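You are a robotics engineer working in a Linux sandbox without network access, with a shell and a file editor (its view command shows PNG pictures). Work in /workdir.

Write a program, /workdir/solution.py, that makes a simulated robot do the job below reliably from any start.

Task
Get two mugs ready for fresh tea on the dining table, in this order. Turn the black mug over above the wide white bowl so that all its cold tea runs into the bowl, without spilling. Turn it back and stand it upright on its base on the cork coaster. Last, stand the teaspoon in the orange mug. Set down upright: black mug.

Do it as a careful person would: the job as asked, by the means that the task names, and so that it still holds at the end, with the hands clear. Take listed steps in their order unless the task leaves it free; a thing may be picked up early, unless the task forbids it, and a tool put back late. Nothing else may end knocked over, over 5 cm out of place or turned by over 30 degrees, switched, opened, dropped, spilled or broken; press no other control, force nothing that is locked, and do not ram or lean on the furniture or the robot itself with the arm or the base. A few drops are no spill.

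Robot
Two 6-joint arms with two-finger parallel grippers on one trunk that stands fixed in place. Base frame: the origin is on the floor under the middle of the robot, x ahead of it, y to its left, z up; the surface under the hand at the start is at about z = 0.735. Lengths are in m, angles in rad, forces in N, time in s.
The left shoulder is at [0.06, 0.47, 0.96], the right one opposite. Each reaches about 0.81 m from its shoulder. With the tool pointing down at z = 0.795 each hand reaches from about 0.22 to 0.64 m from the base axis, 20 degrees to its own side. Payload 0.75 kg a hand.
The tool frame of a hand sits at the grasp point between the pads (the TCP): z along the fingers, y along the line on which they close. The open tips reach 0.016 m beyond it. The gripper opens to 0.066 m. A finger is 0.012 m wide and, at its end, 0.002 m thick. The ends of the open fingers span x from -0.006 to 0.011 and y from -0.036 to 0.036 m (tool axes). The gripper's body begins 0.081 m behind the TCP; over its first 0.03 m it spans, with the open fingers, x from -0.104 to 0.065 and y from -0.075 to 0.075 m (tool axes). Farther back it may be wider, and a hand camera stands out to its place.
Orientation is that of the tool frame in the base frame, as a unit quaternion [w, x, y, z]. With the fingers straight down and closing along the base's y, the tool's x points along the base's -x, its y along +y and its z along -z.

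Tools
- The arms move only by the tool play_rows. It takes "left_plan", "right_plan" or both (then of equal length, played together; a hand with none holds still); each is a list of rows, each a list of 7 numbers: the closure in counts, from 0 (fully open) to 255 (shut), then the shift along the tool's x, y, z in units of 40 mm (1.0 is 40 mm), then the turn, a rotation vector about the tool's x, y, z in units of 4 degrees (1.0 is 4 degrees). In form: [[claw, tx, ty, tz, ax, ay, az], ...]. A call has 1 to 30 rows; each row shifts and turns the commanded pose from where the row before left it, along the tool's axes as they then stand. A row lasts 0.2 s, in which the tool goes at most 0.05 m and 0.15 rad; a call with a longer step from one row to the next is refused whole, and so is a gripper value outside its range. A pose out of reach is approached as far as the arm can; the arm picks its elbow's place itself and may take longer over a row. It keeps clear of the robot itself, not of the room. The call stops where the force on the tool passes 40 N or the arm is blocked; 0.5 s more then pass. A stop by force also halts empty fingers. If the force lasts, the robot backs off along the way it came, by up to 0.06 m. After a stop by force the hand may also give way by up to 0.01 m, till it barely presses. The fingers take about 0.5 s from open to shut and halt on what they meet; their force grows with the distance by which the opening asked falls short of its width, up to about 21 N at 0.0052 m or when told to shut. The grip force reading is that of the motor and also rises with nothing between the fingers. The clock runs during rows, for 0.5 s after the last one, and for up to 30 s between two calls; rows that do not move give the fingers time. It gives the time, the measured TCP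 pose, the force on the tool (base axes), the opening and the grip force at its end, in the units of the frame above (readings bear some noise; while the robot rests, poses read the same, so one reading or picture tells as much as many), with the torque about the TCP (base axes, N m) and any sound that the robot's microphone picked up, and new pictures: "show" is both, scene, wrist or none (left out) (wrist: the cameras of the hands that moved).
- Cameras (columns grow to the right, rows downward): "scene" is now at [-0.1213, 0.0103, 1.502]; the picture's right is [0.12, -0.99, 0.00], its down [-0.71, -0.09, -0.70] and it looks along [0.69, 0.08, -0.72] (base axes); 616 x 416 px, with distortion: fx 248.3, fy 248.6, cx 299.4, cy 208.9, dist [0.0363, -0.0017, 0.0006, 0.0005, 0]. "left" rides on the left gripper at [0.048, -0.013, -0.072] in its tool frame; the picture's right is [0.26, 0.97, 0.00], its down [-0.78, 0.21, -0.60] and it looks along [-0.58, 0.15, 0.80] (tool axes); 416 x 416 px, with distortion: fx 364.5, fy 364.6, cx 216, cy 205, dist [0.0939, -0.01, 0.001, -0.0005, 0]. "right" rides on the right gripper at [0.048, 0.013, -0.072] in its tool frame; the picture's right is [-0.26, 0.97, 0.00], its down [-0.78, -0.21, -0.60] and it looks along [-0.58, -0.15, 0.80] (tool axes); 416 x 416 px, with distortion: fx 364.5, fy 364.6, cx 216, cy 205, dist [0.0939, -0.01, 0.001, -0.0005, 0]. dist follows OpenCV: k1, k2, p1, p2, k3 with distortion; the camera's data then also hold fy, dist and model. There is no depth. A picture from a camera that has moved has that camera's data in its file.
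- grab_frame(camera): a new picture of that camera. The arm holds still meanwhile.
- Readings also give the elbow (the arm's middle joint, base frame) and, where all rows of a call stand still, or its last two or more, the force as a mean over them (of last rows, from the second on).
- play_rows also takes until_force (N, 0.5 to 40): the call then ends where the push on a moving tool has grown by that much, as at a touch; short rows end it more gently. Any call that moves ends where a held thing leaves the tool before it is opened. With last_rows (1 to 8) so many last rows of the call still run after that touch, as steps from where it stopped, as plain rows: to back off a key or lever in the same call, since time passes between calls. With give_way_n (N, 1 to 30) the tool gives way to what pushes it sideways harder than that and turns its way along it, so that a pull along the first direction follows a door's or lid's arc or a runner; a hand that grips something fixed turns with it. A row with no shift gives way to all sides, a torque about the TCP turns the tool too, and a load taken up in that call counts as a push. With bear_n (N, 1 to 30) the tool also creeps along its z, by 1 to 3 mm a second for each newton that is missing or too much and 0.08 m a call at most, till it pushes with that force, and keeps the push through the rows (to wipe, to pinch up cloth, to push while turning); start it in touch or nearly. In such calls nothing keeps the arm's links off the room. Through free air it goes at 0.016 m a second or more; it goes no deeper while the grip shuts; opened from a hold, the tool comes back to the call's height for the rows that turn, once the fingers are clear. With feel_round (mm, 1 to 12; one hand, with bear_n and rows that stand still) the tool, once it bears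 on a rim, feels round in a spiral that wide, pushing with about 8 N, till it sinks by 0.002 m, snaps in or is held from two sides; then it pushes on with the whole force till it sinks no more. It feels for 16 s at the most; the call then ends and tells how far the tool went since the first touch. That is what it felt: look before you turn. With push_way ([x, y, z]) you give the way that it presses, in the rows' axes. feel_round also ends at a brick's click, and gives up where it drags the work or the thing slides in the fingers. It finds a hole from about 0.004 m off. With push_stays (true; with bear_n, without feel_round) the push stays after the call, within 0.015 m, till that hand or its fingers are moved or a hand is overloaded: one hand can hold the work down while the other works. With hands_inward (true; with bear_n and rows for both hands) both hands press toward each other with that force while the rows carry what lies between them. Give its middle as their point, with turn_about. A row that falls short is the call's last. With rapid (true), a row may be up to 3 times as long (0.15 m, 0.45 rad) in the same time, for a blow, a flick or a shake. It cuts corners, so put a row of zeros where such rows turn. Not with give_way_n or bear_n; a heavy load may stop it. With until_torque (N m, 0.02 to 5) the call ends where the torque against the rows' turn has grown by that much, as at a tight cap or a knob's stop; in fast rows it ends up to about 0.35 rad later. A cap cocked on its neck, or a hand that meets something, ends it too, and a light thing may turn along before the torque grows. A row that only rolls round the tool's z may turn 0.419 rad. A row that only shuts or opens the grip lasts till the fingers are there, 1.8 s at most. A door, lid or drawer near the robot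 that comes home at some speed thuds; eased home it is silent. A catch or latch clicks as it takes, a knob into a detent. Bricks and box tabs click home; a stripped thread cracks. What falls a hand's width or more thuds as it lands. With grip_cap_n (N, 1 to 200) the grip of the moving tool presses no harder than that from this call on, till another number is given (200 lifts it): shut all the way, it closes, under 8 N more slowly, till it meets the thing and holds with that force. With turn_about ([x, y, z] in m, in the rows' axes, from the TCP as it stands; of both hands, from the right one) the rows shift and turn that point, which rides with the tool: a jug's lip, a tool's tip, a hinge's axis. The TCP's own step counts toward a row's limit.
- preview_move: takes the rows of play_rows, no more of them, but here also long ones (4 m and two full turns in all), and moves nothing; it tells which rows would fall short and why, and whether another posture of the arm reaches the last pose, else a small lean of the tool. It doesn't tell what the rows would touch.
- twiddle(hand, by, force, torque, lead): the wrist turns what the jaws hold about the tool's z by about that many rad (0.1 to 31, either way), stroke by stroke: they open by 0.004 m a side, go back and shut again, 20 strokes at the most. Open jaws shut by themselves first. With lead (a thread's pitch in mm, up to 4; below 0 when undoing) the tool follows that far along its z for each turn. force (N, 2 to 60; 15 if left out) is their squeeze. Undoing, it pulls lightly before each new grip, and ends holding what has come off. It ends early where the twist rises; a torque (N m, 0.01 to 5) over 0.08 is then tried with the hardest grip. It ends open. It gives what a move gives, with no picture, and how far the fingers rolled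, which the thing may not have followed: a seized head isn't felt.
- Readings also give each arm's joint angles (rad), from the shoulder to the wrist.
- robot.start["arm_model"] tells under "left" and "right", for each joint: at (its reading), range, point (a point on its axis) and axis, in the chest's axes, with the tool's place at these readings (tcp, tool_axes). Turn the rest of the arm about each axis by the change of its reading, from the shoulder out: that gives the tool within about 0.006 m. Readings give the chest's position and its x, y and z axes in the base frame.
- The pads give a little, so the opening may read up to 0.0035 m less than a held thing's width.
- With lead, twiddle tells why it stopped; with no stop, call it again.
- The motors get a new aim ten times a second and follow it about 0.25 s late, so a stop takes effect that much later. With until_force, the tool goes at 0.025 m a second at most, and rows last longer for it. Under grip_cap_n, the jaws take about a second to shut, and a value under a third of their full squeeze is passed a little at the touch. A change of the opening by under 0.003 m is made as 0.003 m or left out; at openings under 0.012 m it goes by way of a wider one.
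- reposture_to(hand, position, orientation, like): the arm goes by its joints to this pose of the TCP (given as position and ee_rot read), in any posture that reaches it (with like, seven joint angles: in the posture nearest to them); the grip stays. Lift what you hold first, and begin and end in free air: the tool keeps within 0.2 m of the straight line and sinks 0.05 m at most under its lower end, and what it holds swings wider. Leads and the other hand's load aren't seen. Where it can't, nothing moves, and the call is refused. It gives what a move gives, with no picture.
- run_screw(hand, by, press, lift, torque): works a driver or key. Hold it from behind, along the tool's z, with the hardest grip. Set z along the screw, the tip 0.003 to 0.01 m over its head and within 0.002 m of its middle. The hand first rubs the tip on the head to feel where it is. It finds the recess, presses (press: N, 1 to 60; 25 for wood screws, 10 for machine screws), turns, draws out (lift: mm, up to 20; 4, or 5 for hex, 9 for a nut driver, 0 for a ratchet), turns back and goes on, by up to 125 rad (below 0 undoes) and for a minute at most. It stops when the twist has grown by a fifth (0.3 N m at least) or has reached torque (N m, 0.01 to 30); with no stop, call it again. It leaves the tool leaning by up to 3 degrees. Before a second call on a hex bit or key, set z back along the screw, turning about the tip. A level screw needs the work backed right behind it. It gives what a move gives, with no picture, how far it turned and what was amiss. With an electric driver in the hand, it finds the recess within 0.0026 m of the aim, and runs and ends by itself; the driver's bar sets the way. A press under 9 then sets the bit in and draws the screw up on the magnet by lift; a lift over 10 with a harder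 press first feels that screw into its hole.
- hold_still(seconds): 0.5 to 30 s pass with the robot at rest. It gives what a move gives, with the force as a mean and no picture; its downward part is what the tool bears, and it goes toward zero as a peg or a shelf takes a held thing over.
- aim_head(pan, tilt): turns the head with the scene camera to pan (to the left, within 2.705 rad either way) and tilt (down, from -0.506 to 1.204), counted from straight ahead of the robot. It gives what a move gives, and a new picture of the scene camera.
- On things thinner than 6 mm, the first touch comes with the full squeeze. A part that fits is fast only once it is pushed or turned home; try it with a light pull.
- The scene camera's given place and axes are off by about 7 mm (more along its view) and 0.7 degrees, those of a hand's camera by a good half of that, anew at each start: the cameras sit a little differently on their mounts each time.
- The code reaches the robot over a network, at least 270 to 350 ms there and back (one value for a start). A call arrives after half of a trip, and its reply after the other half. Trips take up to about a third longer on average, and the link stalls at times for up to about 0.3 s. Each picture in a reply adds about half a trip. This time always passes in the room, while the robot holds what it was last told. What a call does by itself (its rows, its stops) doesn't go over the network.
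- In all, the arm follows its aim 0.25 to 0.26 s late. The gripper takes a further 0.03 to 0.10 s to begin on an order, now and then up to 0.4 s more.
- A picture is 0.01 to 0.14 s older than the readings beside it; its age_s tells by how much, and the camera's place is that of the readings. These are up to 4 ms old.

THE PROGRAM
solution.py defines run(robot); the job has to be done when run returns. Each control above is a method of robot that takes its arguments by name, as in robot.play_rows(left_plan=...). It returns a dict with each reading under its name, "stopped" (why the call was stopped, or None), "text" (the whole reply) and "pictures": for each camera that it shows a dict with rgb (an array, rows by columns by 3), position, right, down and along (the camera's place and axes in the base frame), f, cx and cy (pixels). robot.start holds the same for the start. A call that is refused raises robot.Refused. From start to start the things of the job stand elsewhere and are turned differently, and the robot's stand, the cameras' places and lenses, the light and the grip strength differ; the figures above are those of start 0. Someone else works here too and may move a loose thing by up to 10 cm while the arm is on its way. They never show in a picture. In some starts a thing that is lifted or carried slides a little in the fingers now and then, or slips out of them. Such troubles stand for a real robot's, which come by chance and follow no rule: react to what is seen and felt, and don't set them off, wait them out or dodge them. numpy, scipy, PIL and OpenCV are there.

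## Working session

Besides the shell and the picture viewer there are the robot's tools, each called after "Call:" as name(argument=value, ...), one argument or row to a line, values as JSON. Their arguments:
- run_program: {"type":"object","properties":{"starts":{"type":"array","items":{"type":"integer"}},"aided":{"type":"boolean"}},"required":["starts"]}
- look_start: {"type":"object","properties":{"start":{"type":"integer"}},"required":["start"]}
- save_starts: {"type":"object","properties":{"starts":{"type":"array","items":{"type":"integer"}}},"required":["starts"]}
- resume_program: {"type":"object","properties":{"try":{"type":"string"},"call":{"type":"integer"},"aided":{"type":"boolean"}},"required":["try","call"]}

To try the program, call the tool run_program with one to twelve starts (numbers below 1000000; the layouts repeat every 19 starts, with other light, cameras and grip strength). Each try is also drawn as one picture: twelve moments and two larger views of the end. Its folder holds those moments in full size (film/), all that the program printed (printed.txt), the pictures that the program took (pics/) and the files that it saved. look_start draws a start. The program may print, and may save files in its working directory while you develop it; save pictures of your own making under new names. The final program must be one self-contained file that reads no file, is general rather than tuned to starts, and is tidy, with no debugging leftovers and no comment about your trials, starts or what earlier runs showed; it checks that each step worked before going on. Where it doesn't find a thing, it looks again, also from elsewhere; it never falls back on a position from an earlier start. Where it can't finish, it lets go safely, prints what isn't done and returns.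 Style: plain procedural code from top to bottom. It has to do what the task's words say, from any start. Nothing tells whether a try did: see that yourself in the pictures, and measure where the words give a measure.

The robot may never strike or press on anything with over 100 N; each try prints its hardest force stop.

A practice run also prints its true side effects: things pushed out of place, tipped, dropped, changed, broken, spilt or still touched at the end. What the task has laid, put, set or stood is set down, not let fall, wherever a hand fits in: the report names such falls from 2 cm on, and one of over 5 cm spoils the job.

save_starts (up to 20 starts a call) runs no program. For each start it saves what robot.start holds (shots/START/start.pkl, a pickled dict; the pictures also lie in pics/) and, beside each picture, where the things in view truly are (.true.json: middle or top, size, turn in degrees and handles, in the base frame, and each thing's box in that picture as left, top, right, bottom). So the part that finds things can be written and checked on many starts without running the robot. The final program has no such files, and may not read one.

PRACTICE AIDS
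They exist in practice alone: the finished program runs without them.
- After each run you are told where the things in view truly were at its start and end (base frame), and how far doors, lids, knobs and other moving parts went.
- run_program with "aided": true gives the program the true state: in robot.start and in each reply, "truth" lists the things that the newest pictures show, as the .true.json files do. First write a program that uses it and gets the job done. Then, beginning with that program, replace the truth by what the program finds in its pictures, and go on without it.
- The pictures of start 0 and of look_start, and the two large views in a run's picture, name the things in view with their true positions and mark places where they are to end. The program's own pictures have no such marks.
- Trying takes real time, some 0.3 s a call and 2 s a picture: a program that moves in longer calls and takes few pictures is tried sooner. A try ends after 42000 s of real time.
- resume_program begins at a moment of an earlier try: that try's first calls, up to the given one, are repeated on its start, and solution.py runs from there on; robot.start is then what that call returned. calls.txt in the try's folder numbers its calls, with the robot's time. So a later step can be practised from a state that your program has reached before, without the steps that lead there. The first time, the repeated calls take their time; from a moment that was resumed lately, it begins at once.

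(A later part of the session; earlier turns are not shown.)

```bash
cd /workdir; wc -l src/*.py; cat src/a.py src/b.py
```

```text
  357 src/a.py
  219 src/b.py
  199 src/c.py
  296 src/d.py
   25 src/dev.py
  155 src/e.py
 1251 total
"""Empty the black mug into the bowl, stand it on the coaster, stand the teaspoon in the orange mug.

The squares of the tablecloth serve as a calibration target: every picture is aligned to them, and
the hand cameras' true places give the offsets of the arms' joint readings. The left hand pinches
the black mug by its rim; the right hand takes the teaspoon by the end of its handle. While one
hand works, the other one watches with its camera.
"""
import cv2
import numpy as np
from scipy import ndimage
from scipy.optimize import least_squares
from scipy.spatial.transform import Rotation

rad = np.radians

# The things of the job (m): radius and height of the round ones, and the outline of the teaspoon.
TABLE = 0.735
SQUARE = 0.06
SIZE = {"black mug": (0.039, 0.092), "orange mug": (0.043, 0.105), "bowl": (0.088, 0.076), "coaster": (0.047, 0.006)}
SPOON_HALF = 0.069
WORK_AREA = (0.22, 0.78, -0.54, 0.54)

# The arms: shoulder, sense of the rolling joints, links, joint ranges and the play that friction leaves.
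HANDS = ("left", "right")
OTHER = {"left": "right", "right": "left"}
SHOULDER = {"left": np.array([0.06, 0.47, 0.96]), "right": np.array([0.06, -0.47, 0.96])}
SENSE = {"left": -1, "right": 1}
UPPER_ARM, FOREARM, HAND, CRANK = 0.3059, 0.3, 0.1997, 0.1974
LOWEST = np.array([-3.054, -1.815, 0.035, -3.054, -1.8326, -3.054])
HIGHEST = np.array([3.054, 1.2217, 3.1067, 3.054, 2.199, 3.054])
PLAY = rad([0.15, 1.15, 0.5, 0.45, 0.45, 0.45])
EASY_REACH = 0.54
FINGERTIP = np.array([0.0025, 0.0, 0.016])
UP = np.array([0.0, 0.0, 1.0])
NOTHING = np.zeros((0, 4))

# What the program knows so far; run() fills it.
S = {}


# ---------------------------------------------------------------- geometry of the arms

def rot_y(angle):
    c, s = np.cos(angle), np.sin(angle)
    return np.array([[c, 0, s], [0, 1, 0], [-s, 0, c]])


def rot_z(angle):
    c, s = np.cos(angle), np.sin(angle)
    return np.array([[c, -s, 0], [s, c, 0], [0, 0, 1]])


def to_vector(R):
    return Rotation.from_matrix(R).as_rotvec()


def to_matrix(vector):
    return Rotation.from_rotvec(vector).as_matrix()


def wrap(angle):
    return (angle + np.pi) % (2 * np.pi) - np.pi


def heading(angle):
    return np.array([np.cos(angle), np.sin(angle), 0.0])


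def tool_axes(azimuth, pitch, roll=0.0):
    """The tool points along azimuth and pitch below level; with a roll of pi its camera is on top."""
    return rot_z(azimuth) @ rot_y(np.pi / 2 + pitch) @ rot_z(roll)


def arm_points(hand, q):
    """Elbow, wrist and tool axes at the joint angles q."""
    s = SENSE[hand]
    turn = rot_z(s * q[0])
    elbow = SHOULDER[hand] + turn @ rot_y(q[1] + CRANK)[:, 2] * UPPER_ARM
    fore = turn @ rot_y(q[1] + q[2])
    return elbow, elbow + fore[:, 2] * FOREARM, fore @ rot_z(s * q[3]) @ rot_y(q[4]) @ rot_z(s * q[5])


def forward(hand, q):
    _, wrist, R = arm_points(hand, q)
    return wrist + R[:, 2] * HAND, R


def inverse(hand, p, R):
    """Joint angles for a pose, with the wrist bent forward. Beyond reach, the arm is stretched toward it."""
    s = SENSE[hand]
    w = p - R[:, 2] * HAND - SHOULDER[hand]
    azimuth, slope = np.arctan2(w[1], w[0]), np.arctan2(np.hypot(w[0], w[1]), w[2])
    d = np.clip(np.linalg.norm(w), 0.05, UPPER_ARM + FOREARM - 0.004)
    upper = slope - np.arccos((UPPER_ARM ** 2 + d * d - FOREARM ** 2) / (2 * UPPER_ARM * d))
    fore = slope + np.arccos((FOREARM ** 2 + d * d - UPPER_ARM ** 2) / (2 * FOREARM * d))
    M = (rot_z(azimuth) @ rot_y(fore)).T @ R
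    return np.array([s * azimuth, upper - CRANK, fore - upper + CRANK, s * np.arctan2(M[1, 2], M[0, 2]),
                     np.arccos(np.clip(M[2, 2], -1, 1)), s * np.arctan2(M[2, 1], -M[2, 0])])


def hand_balls(opening):
    """Spheres (x, y, z, radius in the tool frame) that cover the fingers (the first eight) and the gripper."""
    fingers = [[0.0025, s * (opening / 2 + y), z, r] for y, z, r in
               ((0.001, 0.011, 0.007), (0.006, -0.004, 0.011), (0.013, -0.026, 0.017), (0.02, -0.055, 0.023)) for s in (-1, 1)]
    rail = [[0, y, -0.098, 0.026] for y in (-0.05, -0.017, 0.017, 0.05)]
    cameras = [[0.045, 0, -0.088, 0.028], [-0.055, 0, -0.105, 0.022], [-0.088, 0, -0.105, 0.028]]
    return np.array(fingers + rail + cameras + [[0, 0, z, 0.04] for z in (-0.135, -0.17, -0.2)])


def placed(balls, p, R):
    return np.c_[p + balls[:, :3] @ R.T, balls[:, 3]]


def call(control, **arguments):
    S["reply"] = {**S["reply"], "pictures": {}, **getattr(S["robot"], control)(**arguments)}


def joints(hand):
    """The joint angles as they truly are: the readings with their offsets."""
    return np.delete(np.array(S["reply"][hand + "_joint angles"]), 2) + S[hand]["offset"]


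def pose(hand):
    p, R = forward(hand, joints(hand))
    return p + S[hand]["shift"], R


def joints_for(hand, p, R):
    return inverse(hand, p - S[hand]["shift"], R)


def read_pose(hand):
    w, x, y, z = S["reply"][hand + "_ee_rot"]
    return np.array(S["reply"][hand + "_position"]), Rotation.from_quat([x, y, z, w]).as_matrix()


def opening(hand):
    return S["reply"][hand + "_grip_width"]


# ---------------------------------------------------------------- cameras and their calibration

def camera_of(picture):
    return dict(picture, position=np.array(picture["position"]),
                axes=np.stack([picture["right"], picture["down"], picture["along"]], 1))


def project(cam, points):
    """Pixel (column, row) of points in space."""
    c = (points - cam["position"]) @ cam["axes"]
    depth = np.maximum(c[..., 2], 1e-3)
    x, y = c[..., 0] / depth, c[..., 1] / depth
    k1, k2, p1, p2, _ = cam["dist"]
    r2 = np.minimum(x * x + y * y, 4)
    gain = 1 + k1 * r2 + k2 * r2 * r2
    return np.stack([cam["cx"] - 0.5 + cam["f"] * (x * gain + 2 * p1 * x * y + p2 * (r2 + 2 * x * x)),
                     cam["cy"] - 0.5 + cam["fy"] * (y * gain + p1 * (r2 + 2 * y * y) + 2 * p2 * x * y)], -1)


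def sample(cam, image, points):
    """The values of an image at a 2-D array of points in space; zero outside the picture."""
    uv = np.clip(project(cam, points), -9, 2000).astype(np.float32)
    return cv2.remap(image, uv[..., 0], uv[..., 1], cv2.INTER_LINEAR)


def plane(area, z, step):
    x, y = np.meshgrid(np.arange(area[0], area[1], step), np.arange(area[2], area[3], step), indexing="ij")
    return np.stack([x, y, np.full_like(x, z)], -1)


def cloth_corners(cam):
    """Rays to the corners of the cloth's squares, and which of the two diagonals is white at each."""
    step, area = 0.002, (0.05, 1.05, -0.7, 0.7)
    points = plane(area, TABLE, step)
    rgb = sample(cam, cam["rgb"].astype(np.float32), points)
    rays = points - cam["position"]
    usable = (rgb[..., 0] > 45) & (-rays[..., 2] > 0.33 * np.linalg.norm(rays, axis=-1))
    pale = cv2.blur((rgb[..., 1] + rgb[..., 2] + 10) / (2 * rgb[..., 0] + 10), (5, 5))
    a, b, c, d = [np.roll(pale, shift, (0, 1)) for shift in ((4, 4), (-4, -4), (4, -4), (-4, 4))]
    first, second = np.minimum(a, b) - np.maximum(c, d), np.minimum(c, d) - np.maximum(a, b)
    score = np.maximum(first, second) - 0.5 * np.maximum(abs(a - b), abs(c - d))
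    score = cv2.GaussianBlur(score * cv2.erode(usable.astype(np.uint8), np.ones((13, 13))), (0, 0), 1)
    i, j = np.nonzero((score > 0.1) & (score == cv2.dilate(score, np.ones((15, 15)))))
    if len(i) == 0:
        return np.zeros((0, 3)), np.zeros(0)
    rough = np.stack([j, i], 1).astype(np.float32)
    fine = cv2.cornerSubPix(cv2.GaussianBlur(rgb[..., 1], (0, 0), 0.8), rough[:, None].copy(), (5, 5), (-1, -1), (3, 30, 0.01))[:, 0]
    keep = np.linalg.norm(fine - rough, axis=1) < 2.5
    rays = np.c_[area[0] + fine[:, 1] * step, area[2] + fine[:, 0] * step, np.full(len(i), TABLE)] - cam["position"]
    return (rays / np.linalg.norm(rays, axis=1, keepdims=True))[keep], np.where(first[i, j] > second[i, j], 1, -1)[keep]


def align_to_cloth(cam, span):
    """The camera, turned (by up to span degrees) and shifted so that it sees the squares where they are, or None."""
    rays, signs = cloth_corners(cam)
    if len(rays) < 6:
        return None
    steps = rad(np.arange(-span, span + 0.1))
    turns = np.stack(np.meshgrid(steps, steps, steps), -1).reshape(-1, 3)
    turned = np.einsum("nij,kj->nki", to_matrix(turns), rays)
    slopes = turned[..., :2] / -turned[..., 2:]
    diagonals = np.stack([slopes[..., 0] + slopes[..., 1], slopes[..., 0] - slopes[..., 1]])
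    lifts = np.linspace(-0.016, 0.016, 5)
    waves = np.array([(signs * np.exp(1j * np.pi * diagonals * (cam["position"][2] + lift - TABLE) / SQUARE)).sum(-1) for lift in lifts])
    i, k = np.unravel_index(abs(waves).sum(1).argmax(), (len(lifts), len(turns)))
    u, v = np.angle(waves[i, :, k]) * SQUARE / np.pi
    corner = cam["position"][:2] + np.array([u + v, u - v]) / 2
    origin = S.setdefault("origin", corner)
    e = origin - corner
    u, v = wrap(np.array([e[0] + e[1], e[0] - e[1]]) * np.pi / SQUARE) * SQUARE / np.pi
    x = np.r_[turns[k], (u + v) / 2, (u - v) / 2, lifts[i]]
    for tolerance in (0.012, 0.006, 0.004):
        d, c = rays @ to_matrix(x[:3]).T, cam["position"] + x[3:]
        hits = c[:2] + d[:, :2] * (TABLE - c[2]) / d[:, 2:] - origin
        cells = np.round(hits / SQUARE)
        good = (np.linalg.norm(hits - cells * SQUARE, axis=1) < tolerance) & ((cells.sum(1) % 2 == 0) == (signs > 0))
        if good.sum() < max(6, 0.6 * len(rays)):
            return None
        corners = np.c_[origin + cells[good] * SQUARE, np.full(good.sum(), TABLE)]

        def misfit(x):
            d = corners - cam["position"] - x[3:]
            d /= np.linalg.norm(d, axis=1, keepdims=True)
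            return np.r_[(d - rays[good] @ to_matrix(x[:3]).T).ravel() * cam["f"], x[3:] / 0.05]

        x = least_squares(misfit, x, loss="soft_l1", f_scale=0.3).x
    return dict(cam, position=cam["position"] + x[3:], axes=to_matrix(x[:3]) @ cam["axes"], corners=good.sum())


def fit_mount(hand):
    """Find where the hand's camera sits, from the outline of the open fingers in its pictures."""
    arm = S[hand]
    points, normals = [], []
    for s in (-1, 1):
        for back in np.linspace(0.003, 0.03, 8):
            points += [[-0.0031 - 0.182 * back, s * 0.0336, 0.016 - back],
                       [0.0084 + 0.145 * back, s * (0.032 + 0.667 * back), 0.016 - back]]
            normals += [[-1, 0, 0.182], [0, s, 0.667]]
        points += [[x, s * 0.0328, 0.016] for x in np.linspace(-0.001, 0.0064, 4)]
        normals += [[0, 0, 1]] * 4
    points, normals = np.array(points), np.array(normals)
    image = cv2.GaussianBlur(np.log(arm["brightest"] + 25), (0, 0), 1)
    best = np.zeros(3)
    for step, count, gap in ((0.002, 9, 0.002), (0.0007, 3, 0.0008), (0.0002, 4, 0.0005)):
        steps = np.arange(-count, count + 1) * step
        shifts = best + np.stack(np.meshgrid(steps, steps, steps), -1).reshape(-1, 3)
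        outside, inside = [sample(arm["camera"], image, points + s * gap * normals - shifts[:, None]) for s in (1, -1)]
        best = shifts[np.clip((outside - inside) * (inside > 3), -0.3, 0.8).mean(1).argmax()]
    arm["mount"] = arm["camera"]["position"] + best


def fit_arm(hand):
    """Find the joints' offsets and the shift of the base that explain where the hand's camera was seen to be."""
    arm = S[hand]
    spread = np.r_[rad([1, 0.4, 0.4, 4, 3, 4]), 0.012, 0.012, 0.003, rad([0.4, 0.4, 0.4])]

    def misfit(x):
        errors = [x / spread]
        for q, cam in arm["sightings"]:
            p, R = forward(hand, q + x[:6])
            seen = cam["axes"] @ arm["camera"]["axes"].T
            weight = min(1, np.sqrt(cam["corners"] / 20))
            errors.append(weight * (p + x[6:9] + seen @ arm["mount"] - cam["position"]) / 0.001)
            errors.append(weight * (to_vector(R.T @ seen) - x[9:]) / rad(0.25))
        return np.concatenate(errors)

    x = least_squares(misfit, np.r_[arm["offset"], arm["shift"], 0, 0, 0], x_scale=spread, loss="soft_l1", f_scale=2).x
    arm["offset"], arm["shift"] = x[:6], x[6:9]


def arm_balls(hand):
    """Spheres that cover an arm and its gripper."""
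    elbow, wrist, _ = arm_points(hand, joints(hand))
    links = [np.r_[end + t * (elbow - end), 0.04] for end in (SHOULDER[hand], wrist) for t in np.linspace(0, 1, 8)]
    return np.r_[placed(hand_balls(opening(hand)), *pose(hand)), links]


def clear_of(cam, balls):
    """An image that is 0 where one of the spheres shows, and 1 elsewhere."""
    clear = np.ones(cam["rgb"].shape[:2], np.float32)
    for ball in balls:
        depth = (ball[:3] - cam["position"]) @ cam["axes"][:, 2]
        column, row = project(cam, ball[:3])
        if depth > 0.02 and max(abs(column), abs(row)) < 2000:
            cv2.circle(clear, (round(column), round(row)), round(cam["f"] * ball[3] / depth), 0, -1)
    return clear


def make_view(cam, balls):
    """A picture's colours in terms that hold in any light, without the robot (given as spheres) and what it holds."""
    clear = clear_of(cam, balls)
    seen = clear * clear_of(cam, np.concatenate([placed(S[hand]["load"], *pose(hand)) for hand in HANDS]))
    rgb = cam["rgb"].astype(np.float32)
    points = plane(WORK_AREA, TABLE, 0.01)
    colours = sample(cam, rgb * seen[..., None], points)[whiteness(points) > 0.99]
    colours = colours[colours[:, 1] > 0.5 * np.percentile(colours[:, 1], 99.5)]
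    rgb = rgb / (np.median(colours, 0) if len(colours) > 10 else np.percentile(rgb, 85, (0, 1)) + 1)
    r, g, b = rgb.transpose(2, 0, 1)
    features = np.dstack([np.log(np.clip(r, 0.2, 1.5)), (r - g) / (r + 0.1), (g - b) / (r + 0.1), np.ones_like(r)])
    return dict(cam, clear=clear, features=(features * seen[..., None]).astype(np.float32))


def whiteness(points):
    """How white the bare cloth is at points of the table: 1 on a white square, 0 on a red one."""
    wave = np.clip(np.sin(np.pi * (points[..., :2] - S["origin"]) / SQUARE) * SQUARE / np.pi / 0.003, -1, 1)
    return 0.5 + 0.5 * wave[..., 0] * wave[..., 1]


def picture_of(name):
    """The newest picture of a camera: the one in the last reply, or else a new one."""
    if name not in S["reply"].get("pictures", {}):
        call("grab_frame", camera=name)
    return camera_of(S["reply"]["pictures"][name])


def scene_view():
    cam = picture_of("scene")
    return make_view(align_to_cloth(cam, 3) or cam, np.r_[arm_balls("left"), arm_balls("right")])


def wrist_view(hand):
    """The hand camera's view. With open fingers, it also improves the calibration of that arm."""
    arm = S[hand]
    cam = picture_of(hand)
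    is_open = opening(hand) > 0.0645
    if is_open:
        arm["brightest"] = np.maximum(arm["brightest"], cam["rgb"][..., 0].astype(np.float32))
        fit_mount(hand)
    p, R = pose(hand)
    cam = dict(cam, position=p + R @ arm["mount"], axes=R @ arm["camera"]["axes"])
    aligned = align_to_cloth(cam, 3 if len(arm["sightings"]) > 1 else 8) if is_open else None
    if aligned:
        q = joints(hand) - arm["offset"]
        arm["sightings"] = [old for old in arm["sightings"] if abs(old[0] - q).max() > 0.01] + [(q, aligned)]
        fit_arm(hand)
        cam = aligned
        R = cam["axes"] @ arm["camera"]["axes"].T
        p = cam["position"] - R @ arm["mount"]
    return make_view(cam, np.r_[placed(hand_balls(opening(hand))[:8], p, R), arm_balls(OTHER[hand])])


def both_views(hand):
    return [wrist_view(hand), scene_view()]


def begin(robot):
    S.clear()
    S.update(robot=robot, reply=robot.start, things={})
    align_to_cloth(camera_of(robot.start["pictures"]["scene"]), 3)
    for hand in HANDS:
        p, R = read_pose(hand)
        cam = camera_of(robot.start["pictures"][hand])
        cam.update(position=R.T @ (cam["position"] - p), axes=R.T @ cam["axes"])
        S[hand] = dict(camera=cam, mount=cam["position"], brightest=np.float32(0), sightings=[], offset=np.zeros(6),
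                       shift=np.zeros(3), aim=(p, R), claw=0, sag=np.zeros(6), lean=np.zeros(6), load=NOTHING)


# ---------------------------------------------------------------- finding the things

LIGHT, RED, YELLOW, SEEN = range(4)
STEP = 0.001
CLUTTER_AREA = (0.25, 0.95, -0.75, 0.75)

# How each round thing looks. A line holds a feature, a height above the table, the radii of a level
# ring about the thing's axis, a value of the feature that is wrong there, one that is right, and a weight.
LOOKS = {
    "black mug": [(LIGHT, 0.092, 0.036, 0.039, -0.3, -0.9, 2.0), (LIGHT, 0.092, 0.026, 0.033, -1.0, -0.45, 1.5),
                  (LIGHT, 0.092, 0.042, 0.047, -0.9, -0.4, 0.5), (RED, 0.092, 0.0, 0.033, 0.35, 0.18, 1.0),
                  (YELLOW, 0.092, 0.0, 0.033, 0.01, 0.05, 1.5), (LIGHT, 0.01, 0.0, 0.028, -0.4, -0.8, 2.0)],
    "orange mug": [(YELLOW, 0.105, 0.0, 0.037, 0.1, 0.23, 2.0), (RED, 0.105, 0.0, 0.037, 0.15, 0.3, 1.0),
                   (YELLOW, 0.105, 0.045, 0.054, 0.2, 0.05, 1.5), (LIGHT, 0.105, 0.04, 0.043, -0.3, -0.8, 1.0),
                   (YELLOW, 0.04, 0.0, 0.03, 0.04, 0.16, 1.0), (RED, 0.04, 0.0, 0.03, 0.25, 0.4, 1.0)],
    "bowl": [(RED, 0.076, 0.068, 0.085, 0.2, 0.05, 3.0), (LIGHT, 0.076, 0.068, 0.085, -0.9, -0.4, 1.0),
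             (RED, 0.076, 0.0, 0.068, 0.35, 0.2, 2.0), (RED, 0.076, 0.089, 0.1, 0.1, 0.25, 1.0)],
    "coaster": [(YELLOW, 0.006, 0.0, 0.046, 0.06, 0.18, 2.0), (RED, 0.006, 0.0, 0.046, 0.42, 0.3, 1.0),
                (LIGHT, 0.006, 0.0, 0.046, -0.9, -0.5, 1.0), (YELLOW, 0.006, 0.049, 0.06, 0.17, 0.05, 1.5)],
}

# For each thing: the score at which it counts as found, the hand that has to get to it, and that hand's range.
WANTED = {"black mug": (0.7, "left", 0.72), "orange mug": (0.68, "right", 0.78), "bowl": (0.8, "left", 0.82),
          "coaster": (0.8, "left", 0.72), "teaspoon": (0.3, "right", 0.65)}


def around(centre, reach):
    return centre[0] - reach, centre[0] + reach, centre[1] - reach, centre[1] + reach


def grown(area, margin):
    return area[0] - margin, area[1] + margin, area[2] - margin, area[3] + margin


def tall_things():
    return [name for name in ("black mug", "orange mug", "bowl") if name in S["things"]]


def covered(view, name, at, points):
    """Which points lie, in a view, within the outline of the named round thing standing at `at`."""
    radius, height = SIZE[name]
    rims = [at + (radius + 0.003) * heading(angle) + UP * z for angle in rad(np.arange(0, 360, 15)) for z in (0, height)]
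    outline = np.zeros(view["rgb"].shape[:2], np.float32)
    cv2.fillConvexPoly(outline, cv2.convexHull(np.clip(project(view, np.array(rims)), -2000, 2000).round().astype(np.int32)), 1)
    return sample(view, outline, points)


def features_at(views, points, in_the_way=()):
    """Light, red, yellow and whether it is seen, for a 2-D array of points, from the first view that shows each."""
    values = np.zeros(points.shape[:2] + (4,), np.float32)
    for view in views:
        shown = sample(view, view["features"], points)
        for name in in_the_way:
            shown *= 1 - covered(view, name, S["things"][name]["at"], points)[..., None]
        values += (1 - values[..., SEEN:]) * shown
    values[..., :SEEN] /= np.maximum(values[..., SEEN:], 1e-3)
    return values


def mean_under(shape, values, seen):
    """The mean of values under a shape, for each place of the shape. What is hidden counts a little, as one half."""
    shape = (shape / shape.sum()).astype(np.float32)
    weight = np.maximum(seen, 0.25)
    return cv2.filter2D(seen * values + (weight - seen) * 0.5, -1, shape) / cv2.filter2D(weight, -1, shape)


def best_place(name, scores, points, margin):
    """The point with the highest score, leaving out a margin and what is out of the hand's range."""
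    _, hand, limit = WANTED[name]
    scores, points = scores[margin:-margin, margin:-margin], points[margin:-margin, margin:-margin]
    scores = np.where(np.hypot(points[..., 0] - SHOULDER[hand][0], points[..., 1] - SHOULDER[hand][1]) < limit, scores, -1)
    best = np.unravel_index(scores.argmax(), scores.shape)
    return dict(at=points[best].copy(), score=scores[best])


def find_round(name, views, area, floor):
    """The place that looks most like the named round thing standing at the height floor, with a score from 0 to 1."""
    margin = round(max(line[3] for line in LOOKS[name]) / STEP)
    radii = np.hypot(*np.mgrid[-margin:margin + 1, -margin:margin + 1]) * STEP
    points = plane(grown(area, margin * STEP), floor, STEP)
    in_the_way = tall_things() if name == "coaster" else ()
    layers = {z: features_at(views, points + UP * z, in_the_way) for z in {line[1] for line in LOOKS[name]}}
    total = 0
    for feature, z, inner, outer, wrong, right, weight in LOOKS[name]:
        fits = np.clip((layers[z][..., feature] - wrong) / (right - wrong), 0.02, 1)
        total = total + weight * np.log(mean_under((radii >= inner) & (radii <= outer), fits, layers[z][..., SEEN]))
    return best_place(name, np.exp(total / sum(line[-1] for line in LOOKS[name])), points, margin)


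def find_handle(views, at):
    """The direction of the black mug's handle: where its loop would cover dark pixels beside the body."""
    loop = np.array([[0.047, 0.077], [0.057, 0.078], [0.067, 0.075], [0.073, 0.066], [0.073, 0.055], [0.07, 0.044], [0.063, 0.033], [0.051, 0.025]])
    angles = rad(np.arange(-180, 180, 4))
    ways = np.array([heading(a) for a in angles])
    points = at + ways[:, None] * loop[:, :1] + UP * loop[:, 1:]
    dark, total = 0.3, 1.0
    for view in views:
        values = features_at([view], points)
        counts = values[..., SEEN] * (1 - covered(view, "black mug", at, points))
        dark = dark + (counts * np.clip((-0.25 - values[..., LIGHT]) / 0.5, 0, 1) * (values[..., RED] < 0.4)).sum(1)
        total = total + counts.sum(1)
    return angles[ndimage.gaussian_filter1d(dark / total, 1, mode="wrap").argmax()]


def spoon_shapes(angle, step):
    """The teaspoon's outline with its bowl toward angle, and the bands to its left and right."""
    count = round(0.08 / step)
    x, y = np.mgrid[-count:count + 1, -count:count + 1] * step
    along, across = x * np.cos(angle) + y * np.sin(angle), y * np.cos(angle) - x * np.sin(angle)
    handle = np.maximum(abs(across) - np.interp(along, [-0.06, 0.027], [0.0073, 0.0033]), abs(along + 0.02) - 0.049)
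    distance = np.minimum(handle, (np.hypot((along - 0.048) / 0.021, across / 0.0145) - 1) * 0.016)
    inside = np.clip(0.5 - distance / step, 0, 1) * np.where(along < 0.027, 1, 0.6)
    band = np.clip(0.5 + (0.004 - abs(distance - 0.005)) / step, 0, 1)
    return [(shape / shape.sum()).astype(np.float32) for shape in (inside, band * (across >= 0), band * (across <= 0))]


def match_spoon(views, area, step, angles):
    """The best place and direction for the teaspoon: steel grey within its outline, and bare cloth on both sides."""
    margin, height = round(0.08 / step), 0.006
    table = plane(grown(area, margin * step), TABLE, step)
    points = table + UP * height
    steel, foreign, total = 0.002, 0.002, 0.01
    for view in views:
        light, red, yellow, seen = features_at([view], points).transpose(2, 0, 1)
        for name in tall_things():
            seen = seen * (1 - covered(view, name, S["things"][name]["at"], points))
        rays = points - view["position"]
        white = whiteness(points - rays * height / rays[..., 2:]).astype(np.float32)
        shade = cv2.medianBlur(np.clip(128 + 100 * light, 0, 255).astype(np.uint8), 2 * round(0.025 / step) + 1) / np.float32(100) - 1.28
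        grey = np.clip(1.3 - (abs(red) + abs(yellow)) / 0.3, 0, 1) * (1 - white + white * np.clip(abs(light - shade) / 0.3 - 0.25, 0, 1))
        steel = steel + seen * grey
        foreign = foreign + seen * np.maximum(grey, np.clip(np.maximum((-light - 0.5) / 0.4, (yellow - 0.08) / 0.1), 0, 1))
        total = total + seen
    steel, foreign = steel / total, foreign / total
    places = []
    for angle in angles:
        inside, left, right = spoon_shapes(angle, step)
        left, right = cv2.filter2D(foreign, -1, left), cv2.filter2D(foreign, -1, right)
        scores = cv2.filter2D(steel, -1, inside) - 0.7 * np.maximum(left, right) - 0.3 * np.minimum(left, right)
        places.append(dict(best_place("teaspoon", scores, table, margin), angle=angle))
    return max(places, key=lambda place: place["score"])


def find_spoon(views, area):
    rough = match_spoon(views, area, 0.002, rad(np.arange(0, 360, 5)))
    return match_spoon(views, around(rough["at"], 0.012), STEP, rough["angle"] + rad(np.arange(-5, 5.1)))


def find(name, views, near=False):
    """Look for a thing in the views, near its last place or anywhere. Remember and return it, or None."""
    last = S["things"].get(name, dict(at=UP * TABLE))["at"]
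    area = around(last, 0.13) if near else WORK_AREA
    thing = find_spoon(views, area) if name == "teaspoon" else find_round(name, views, area, last[2])
    if thing["score"] < WANTED[name][0] * (0.86 if near else 1):
        return None
    if name == "black mug":
        thing["angle"] = find_handle(views, thing["at"])
    S["things"][name] = thing
    return thing


def map_clutter(view):
    """For each centimetre of the table, the distance to the nearest large dark thing that isn't part of the job."""
    values = features_at([view], plane(CLUTTER_AREA, TABLE, 0.01), tall_things())
    dark = (values[..., LIGHT] < -0.35) & (values[..., SEEN] > 0.5)
    large = ndimage.binary_opening(ndimage.binary_closing(dark), np.hypot(*np.mgrid[-4:5, -4:5]) < 4.6)
    S["clutter"] = ndimage.distance_transform_edt(~large) * 0.01 if large.any() else np.ones(large.shape)


def mug_outlines(eye, bases, ups):
    """Points on the outline that the black mug shows to an eye, and outward normals, for each of many poses."""
    radius, height = SIZE["black mug"]
    side = np.cross(ups, eye - bases)
    side /= np.linalg.norm(side, axis=1, keepdims=True)
    axes = np.stack([side, np.cross(side, ups), ups], 1)
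    arc = [(np.cos(angle), np.sin(angle)) for angle in rad(np.arange(10, 171, 10))]
    wall = [(s, z) for s in (-1, 1) for z in np.linspace(0.01, height - 0.005, 10)]
    points = ([[0.036 * c, 0.036 * s, 0.002] for c, s in arc] + [[radius * c, -radius * s, height] for c, s in arc]
              + [[radius * s, 0, z] for s, z in wall])
    normals = [[c, 0.7 * s, -0.7 * s] for c, s in arc] + [[c, -0.7 * s, 0.7 * s] for c, s in arc] + [[s, 0, 0] for s, _ in wall]
    return bases[:, None] + np.array(points) @ axes, np.array(normals) @ axes


def match_held_mug(views, pivot, base, up):
    """The turn about the pivot, and the new place of its base, that fit the held mug to its dark outline."""
    images = [cv2.GaussianBlur(np.log(view["rgb"][..., 0].astype(np.float32) + 25), (0, 0), 0.6) for view in views]
    spread = np.array([0.2, 0.2, 1e-6, 0.004, 0.004, 0.004])
    noise, best = np.random.default_rng(0), np.zeros(6)
    for scale, gap in ((1, 0.006), (0.5, 0.004), (0.25, 0.004), (0.1, 0.004)):
        trials = best + np.r_[np.zeros((1, 6)), noise.normal(size=(3000, 6))] * spread * scale
        turns = to_matrix(trials[:, :3])
        bases = pivot + turns @ (base - pivot) + trials[:, 3:]
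        score = -0.004 * ((trials / spread) ** 2).sum(1)
        for view, image in zip(views, images):
            points, normals = mug_outlines(view["position"], bases, turns @ up)
            outside, inside = points + gap * normals, points - gap * normals
            contrast = np.clip(sample(view, image, outside) - sample(view, image, inside), -0.2, 0.7)
            seen = sample(view, view["clear"], outside) * sample(view, view["clear"], inside)
            score += (seen * contrast + (1 - seen) * 0.3).mean(1)
        i = score.argmax()
        best = trials[i]
    return turns[i], bases[i]


def shows_tea(views, at):
    """Whether the bottom of the white bowl at `at` is brown."""
    values = features_at(views, plane(around(at, 0.025), TABLE + 0.02, 0.002))
    return ((values[..., YELLOW] > 0.11) * values[..., SEEN]).sum() > 0.25 * values[..., SEEN].sum()


def shows_spoon(before, after, at):
    """Whether a handle has come to lean on the rim of the orange mug at `at`, between two views from one place."""
    line = np.linspace([0.026, 0.085], [0.044, 0.125], 9)
    points = at + np.array([heading(angle) for angle in rad(np.arange(0, 360, 4))])[:, None] * line[:, :1] + UP * line[:, 1:]
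    old, new = features_at([before], points), features_at([after], points)
    change = np.minimum(abs(new - old)[..., :SEEN].sum(-1), 0.6) * old[..., SEEN] * new[..., SEEN]
    return change.mean(1).max() > 0.3
```

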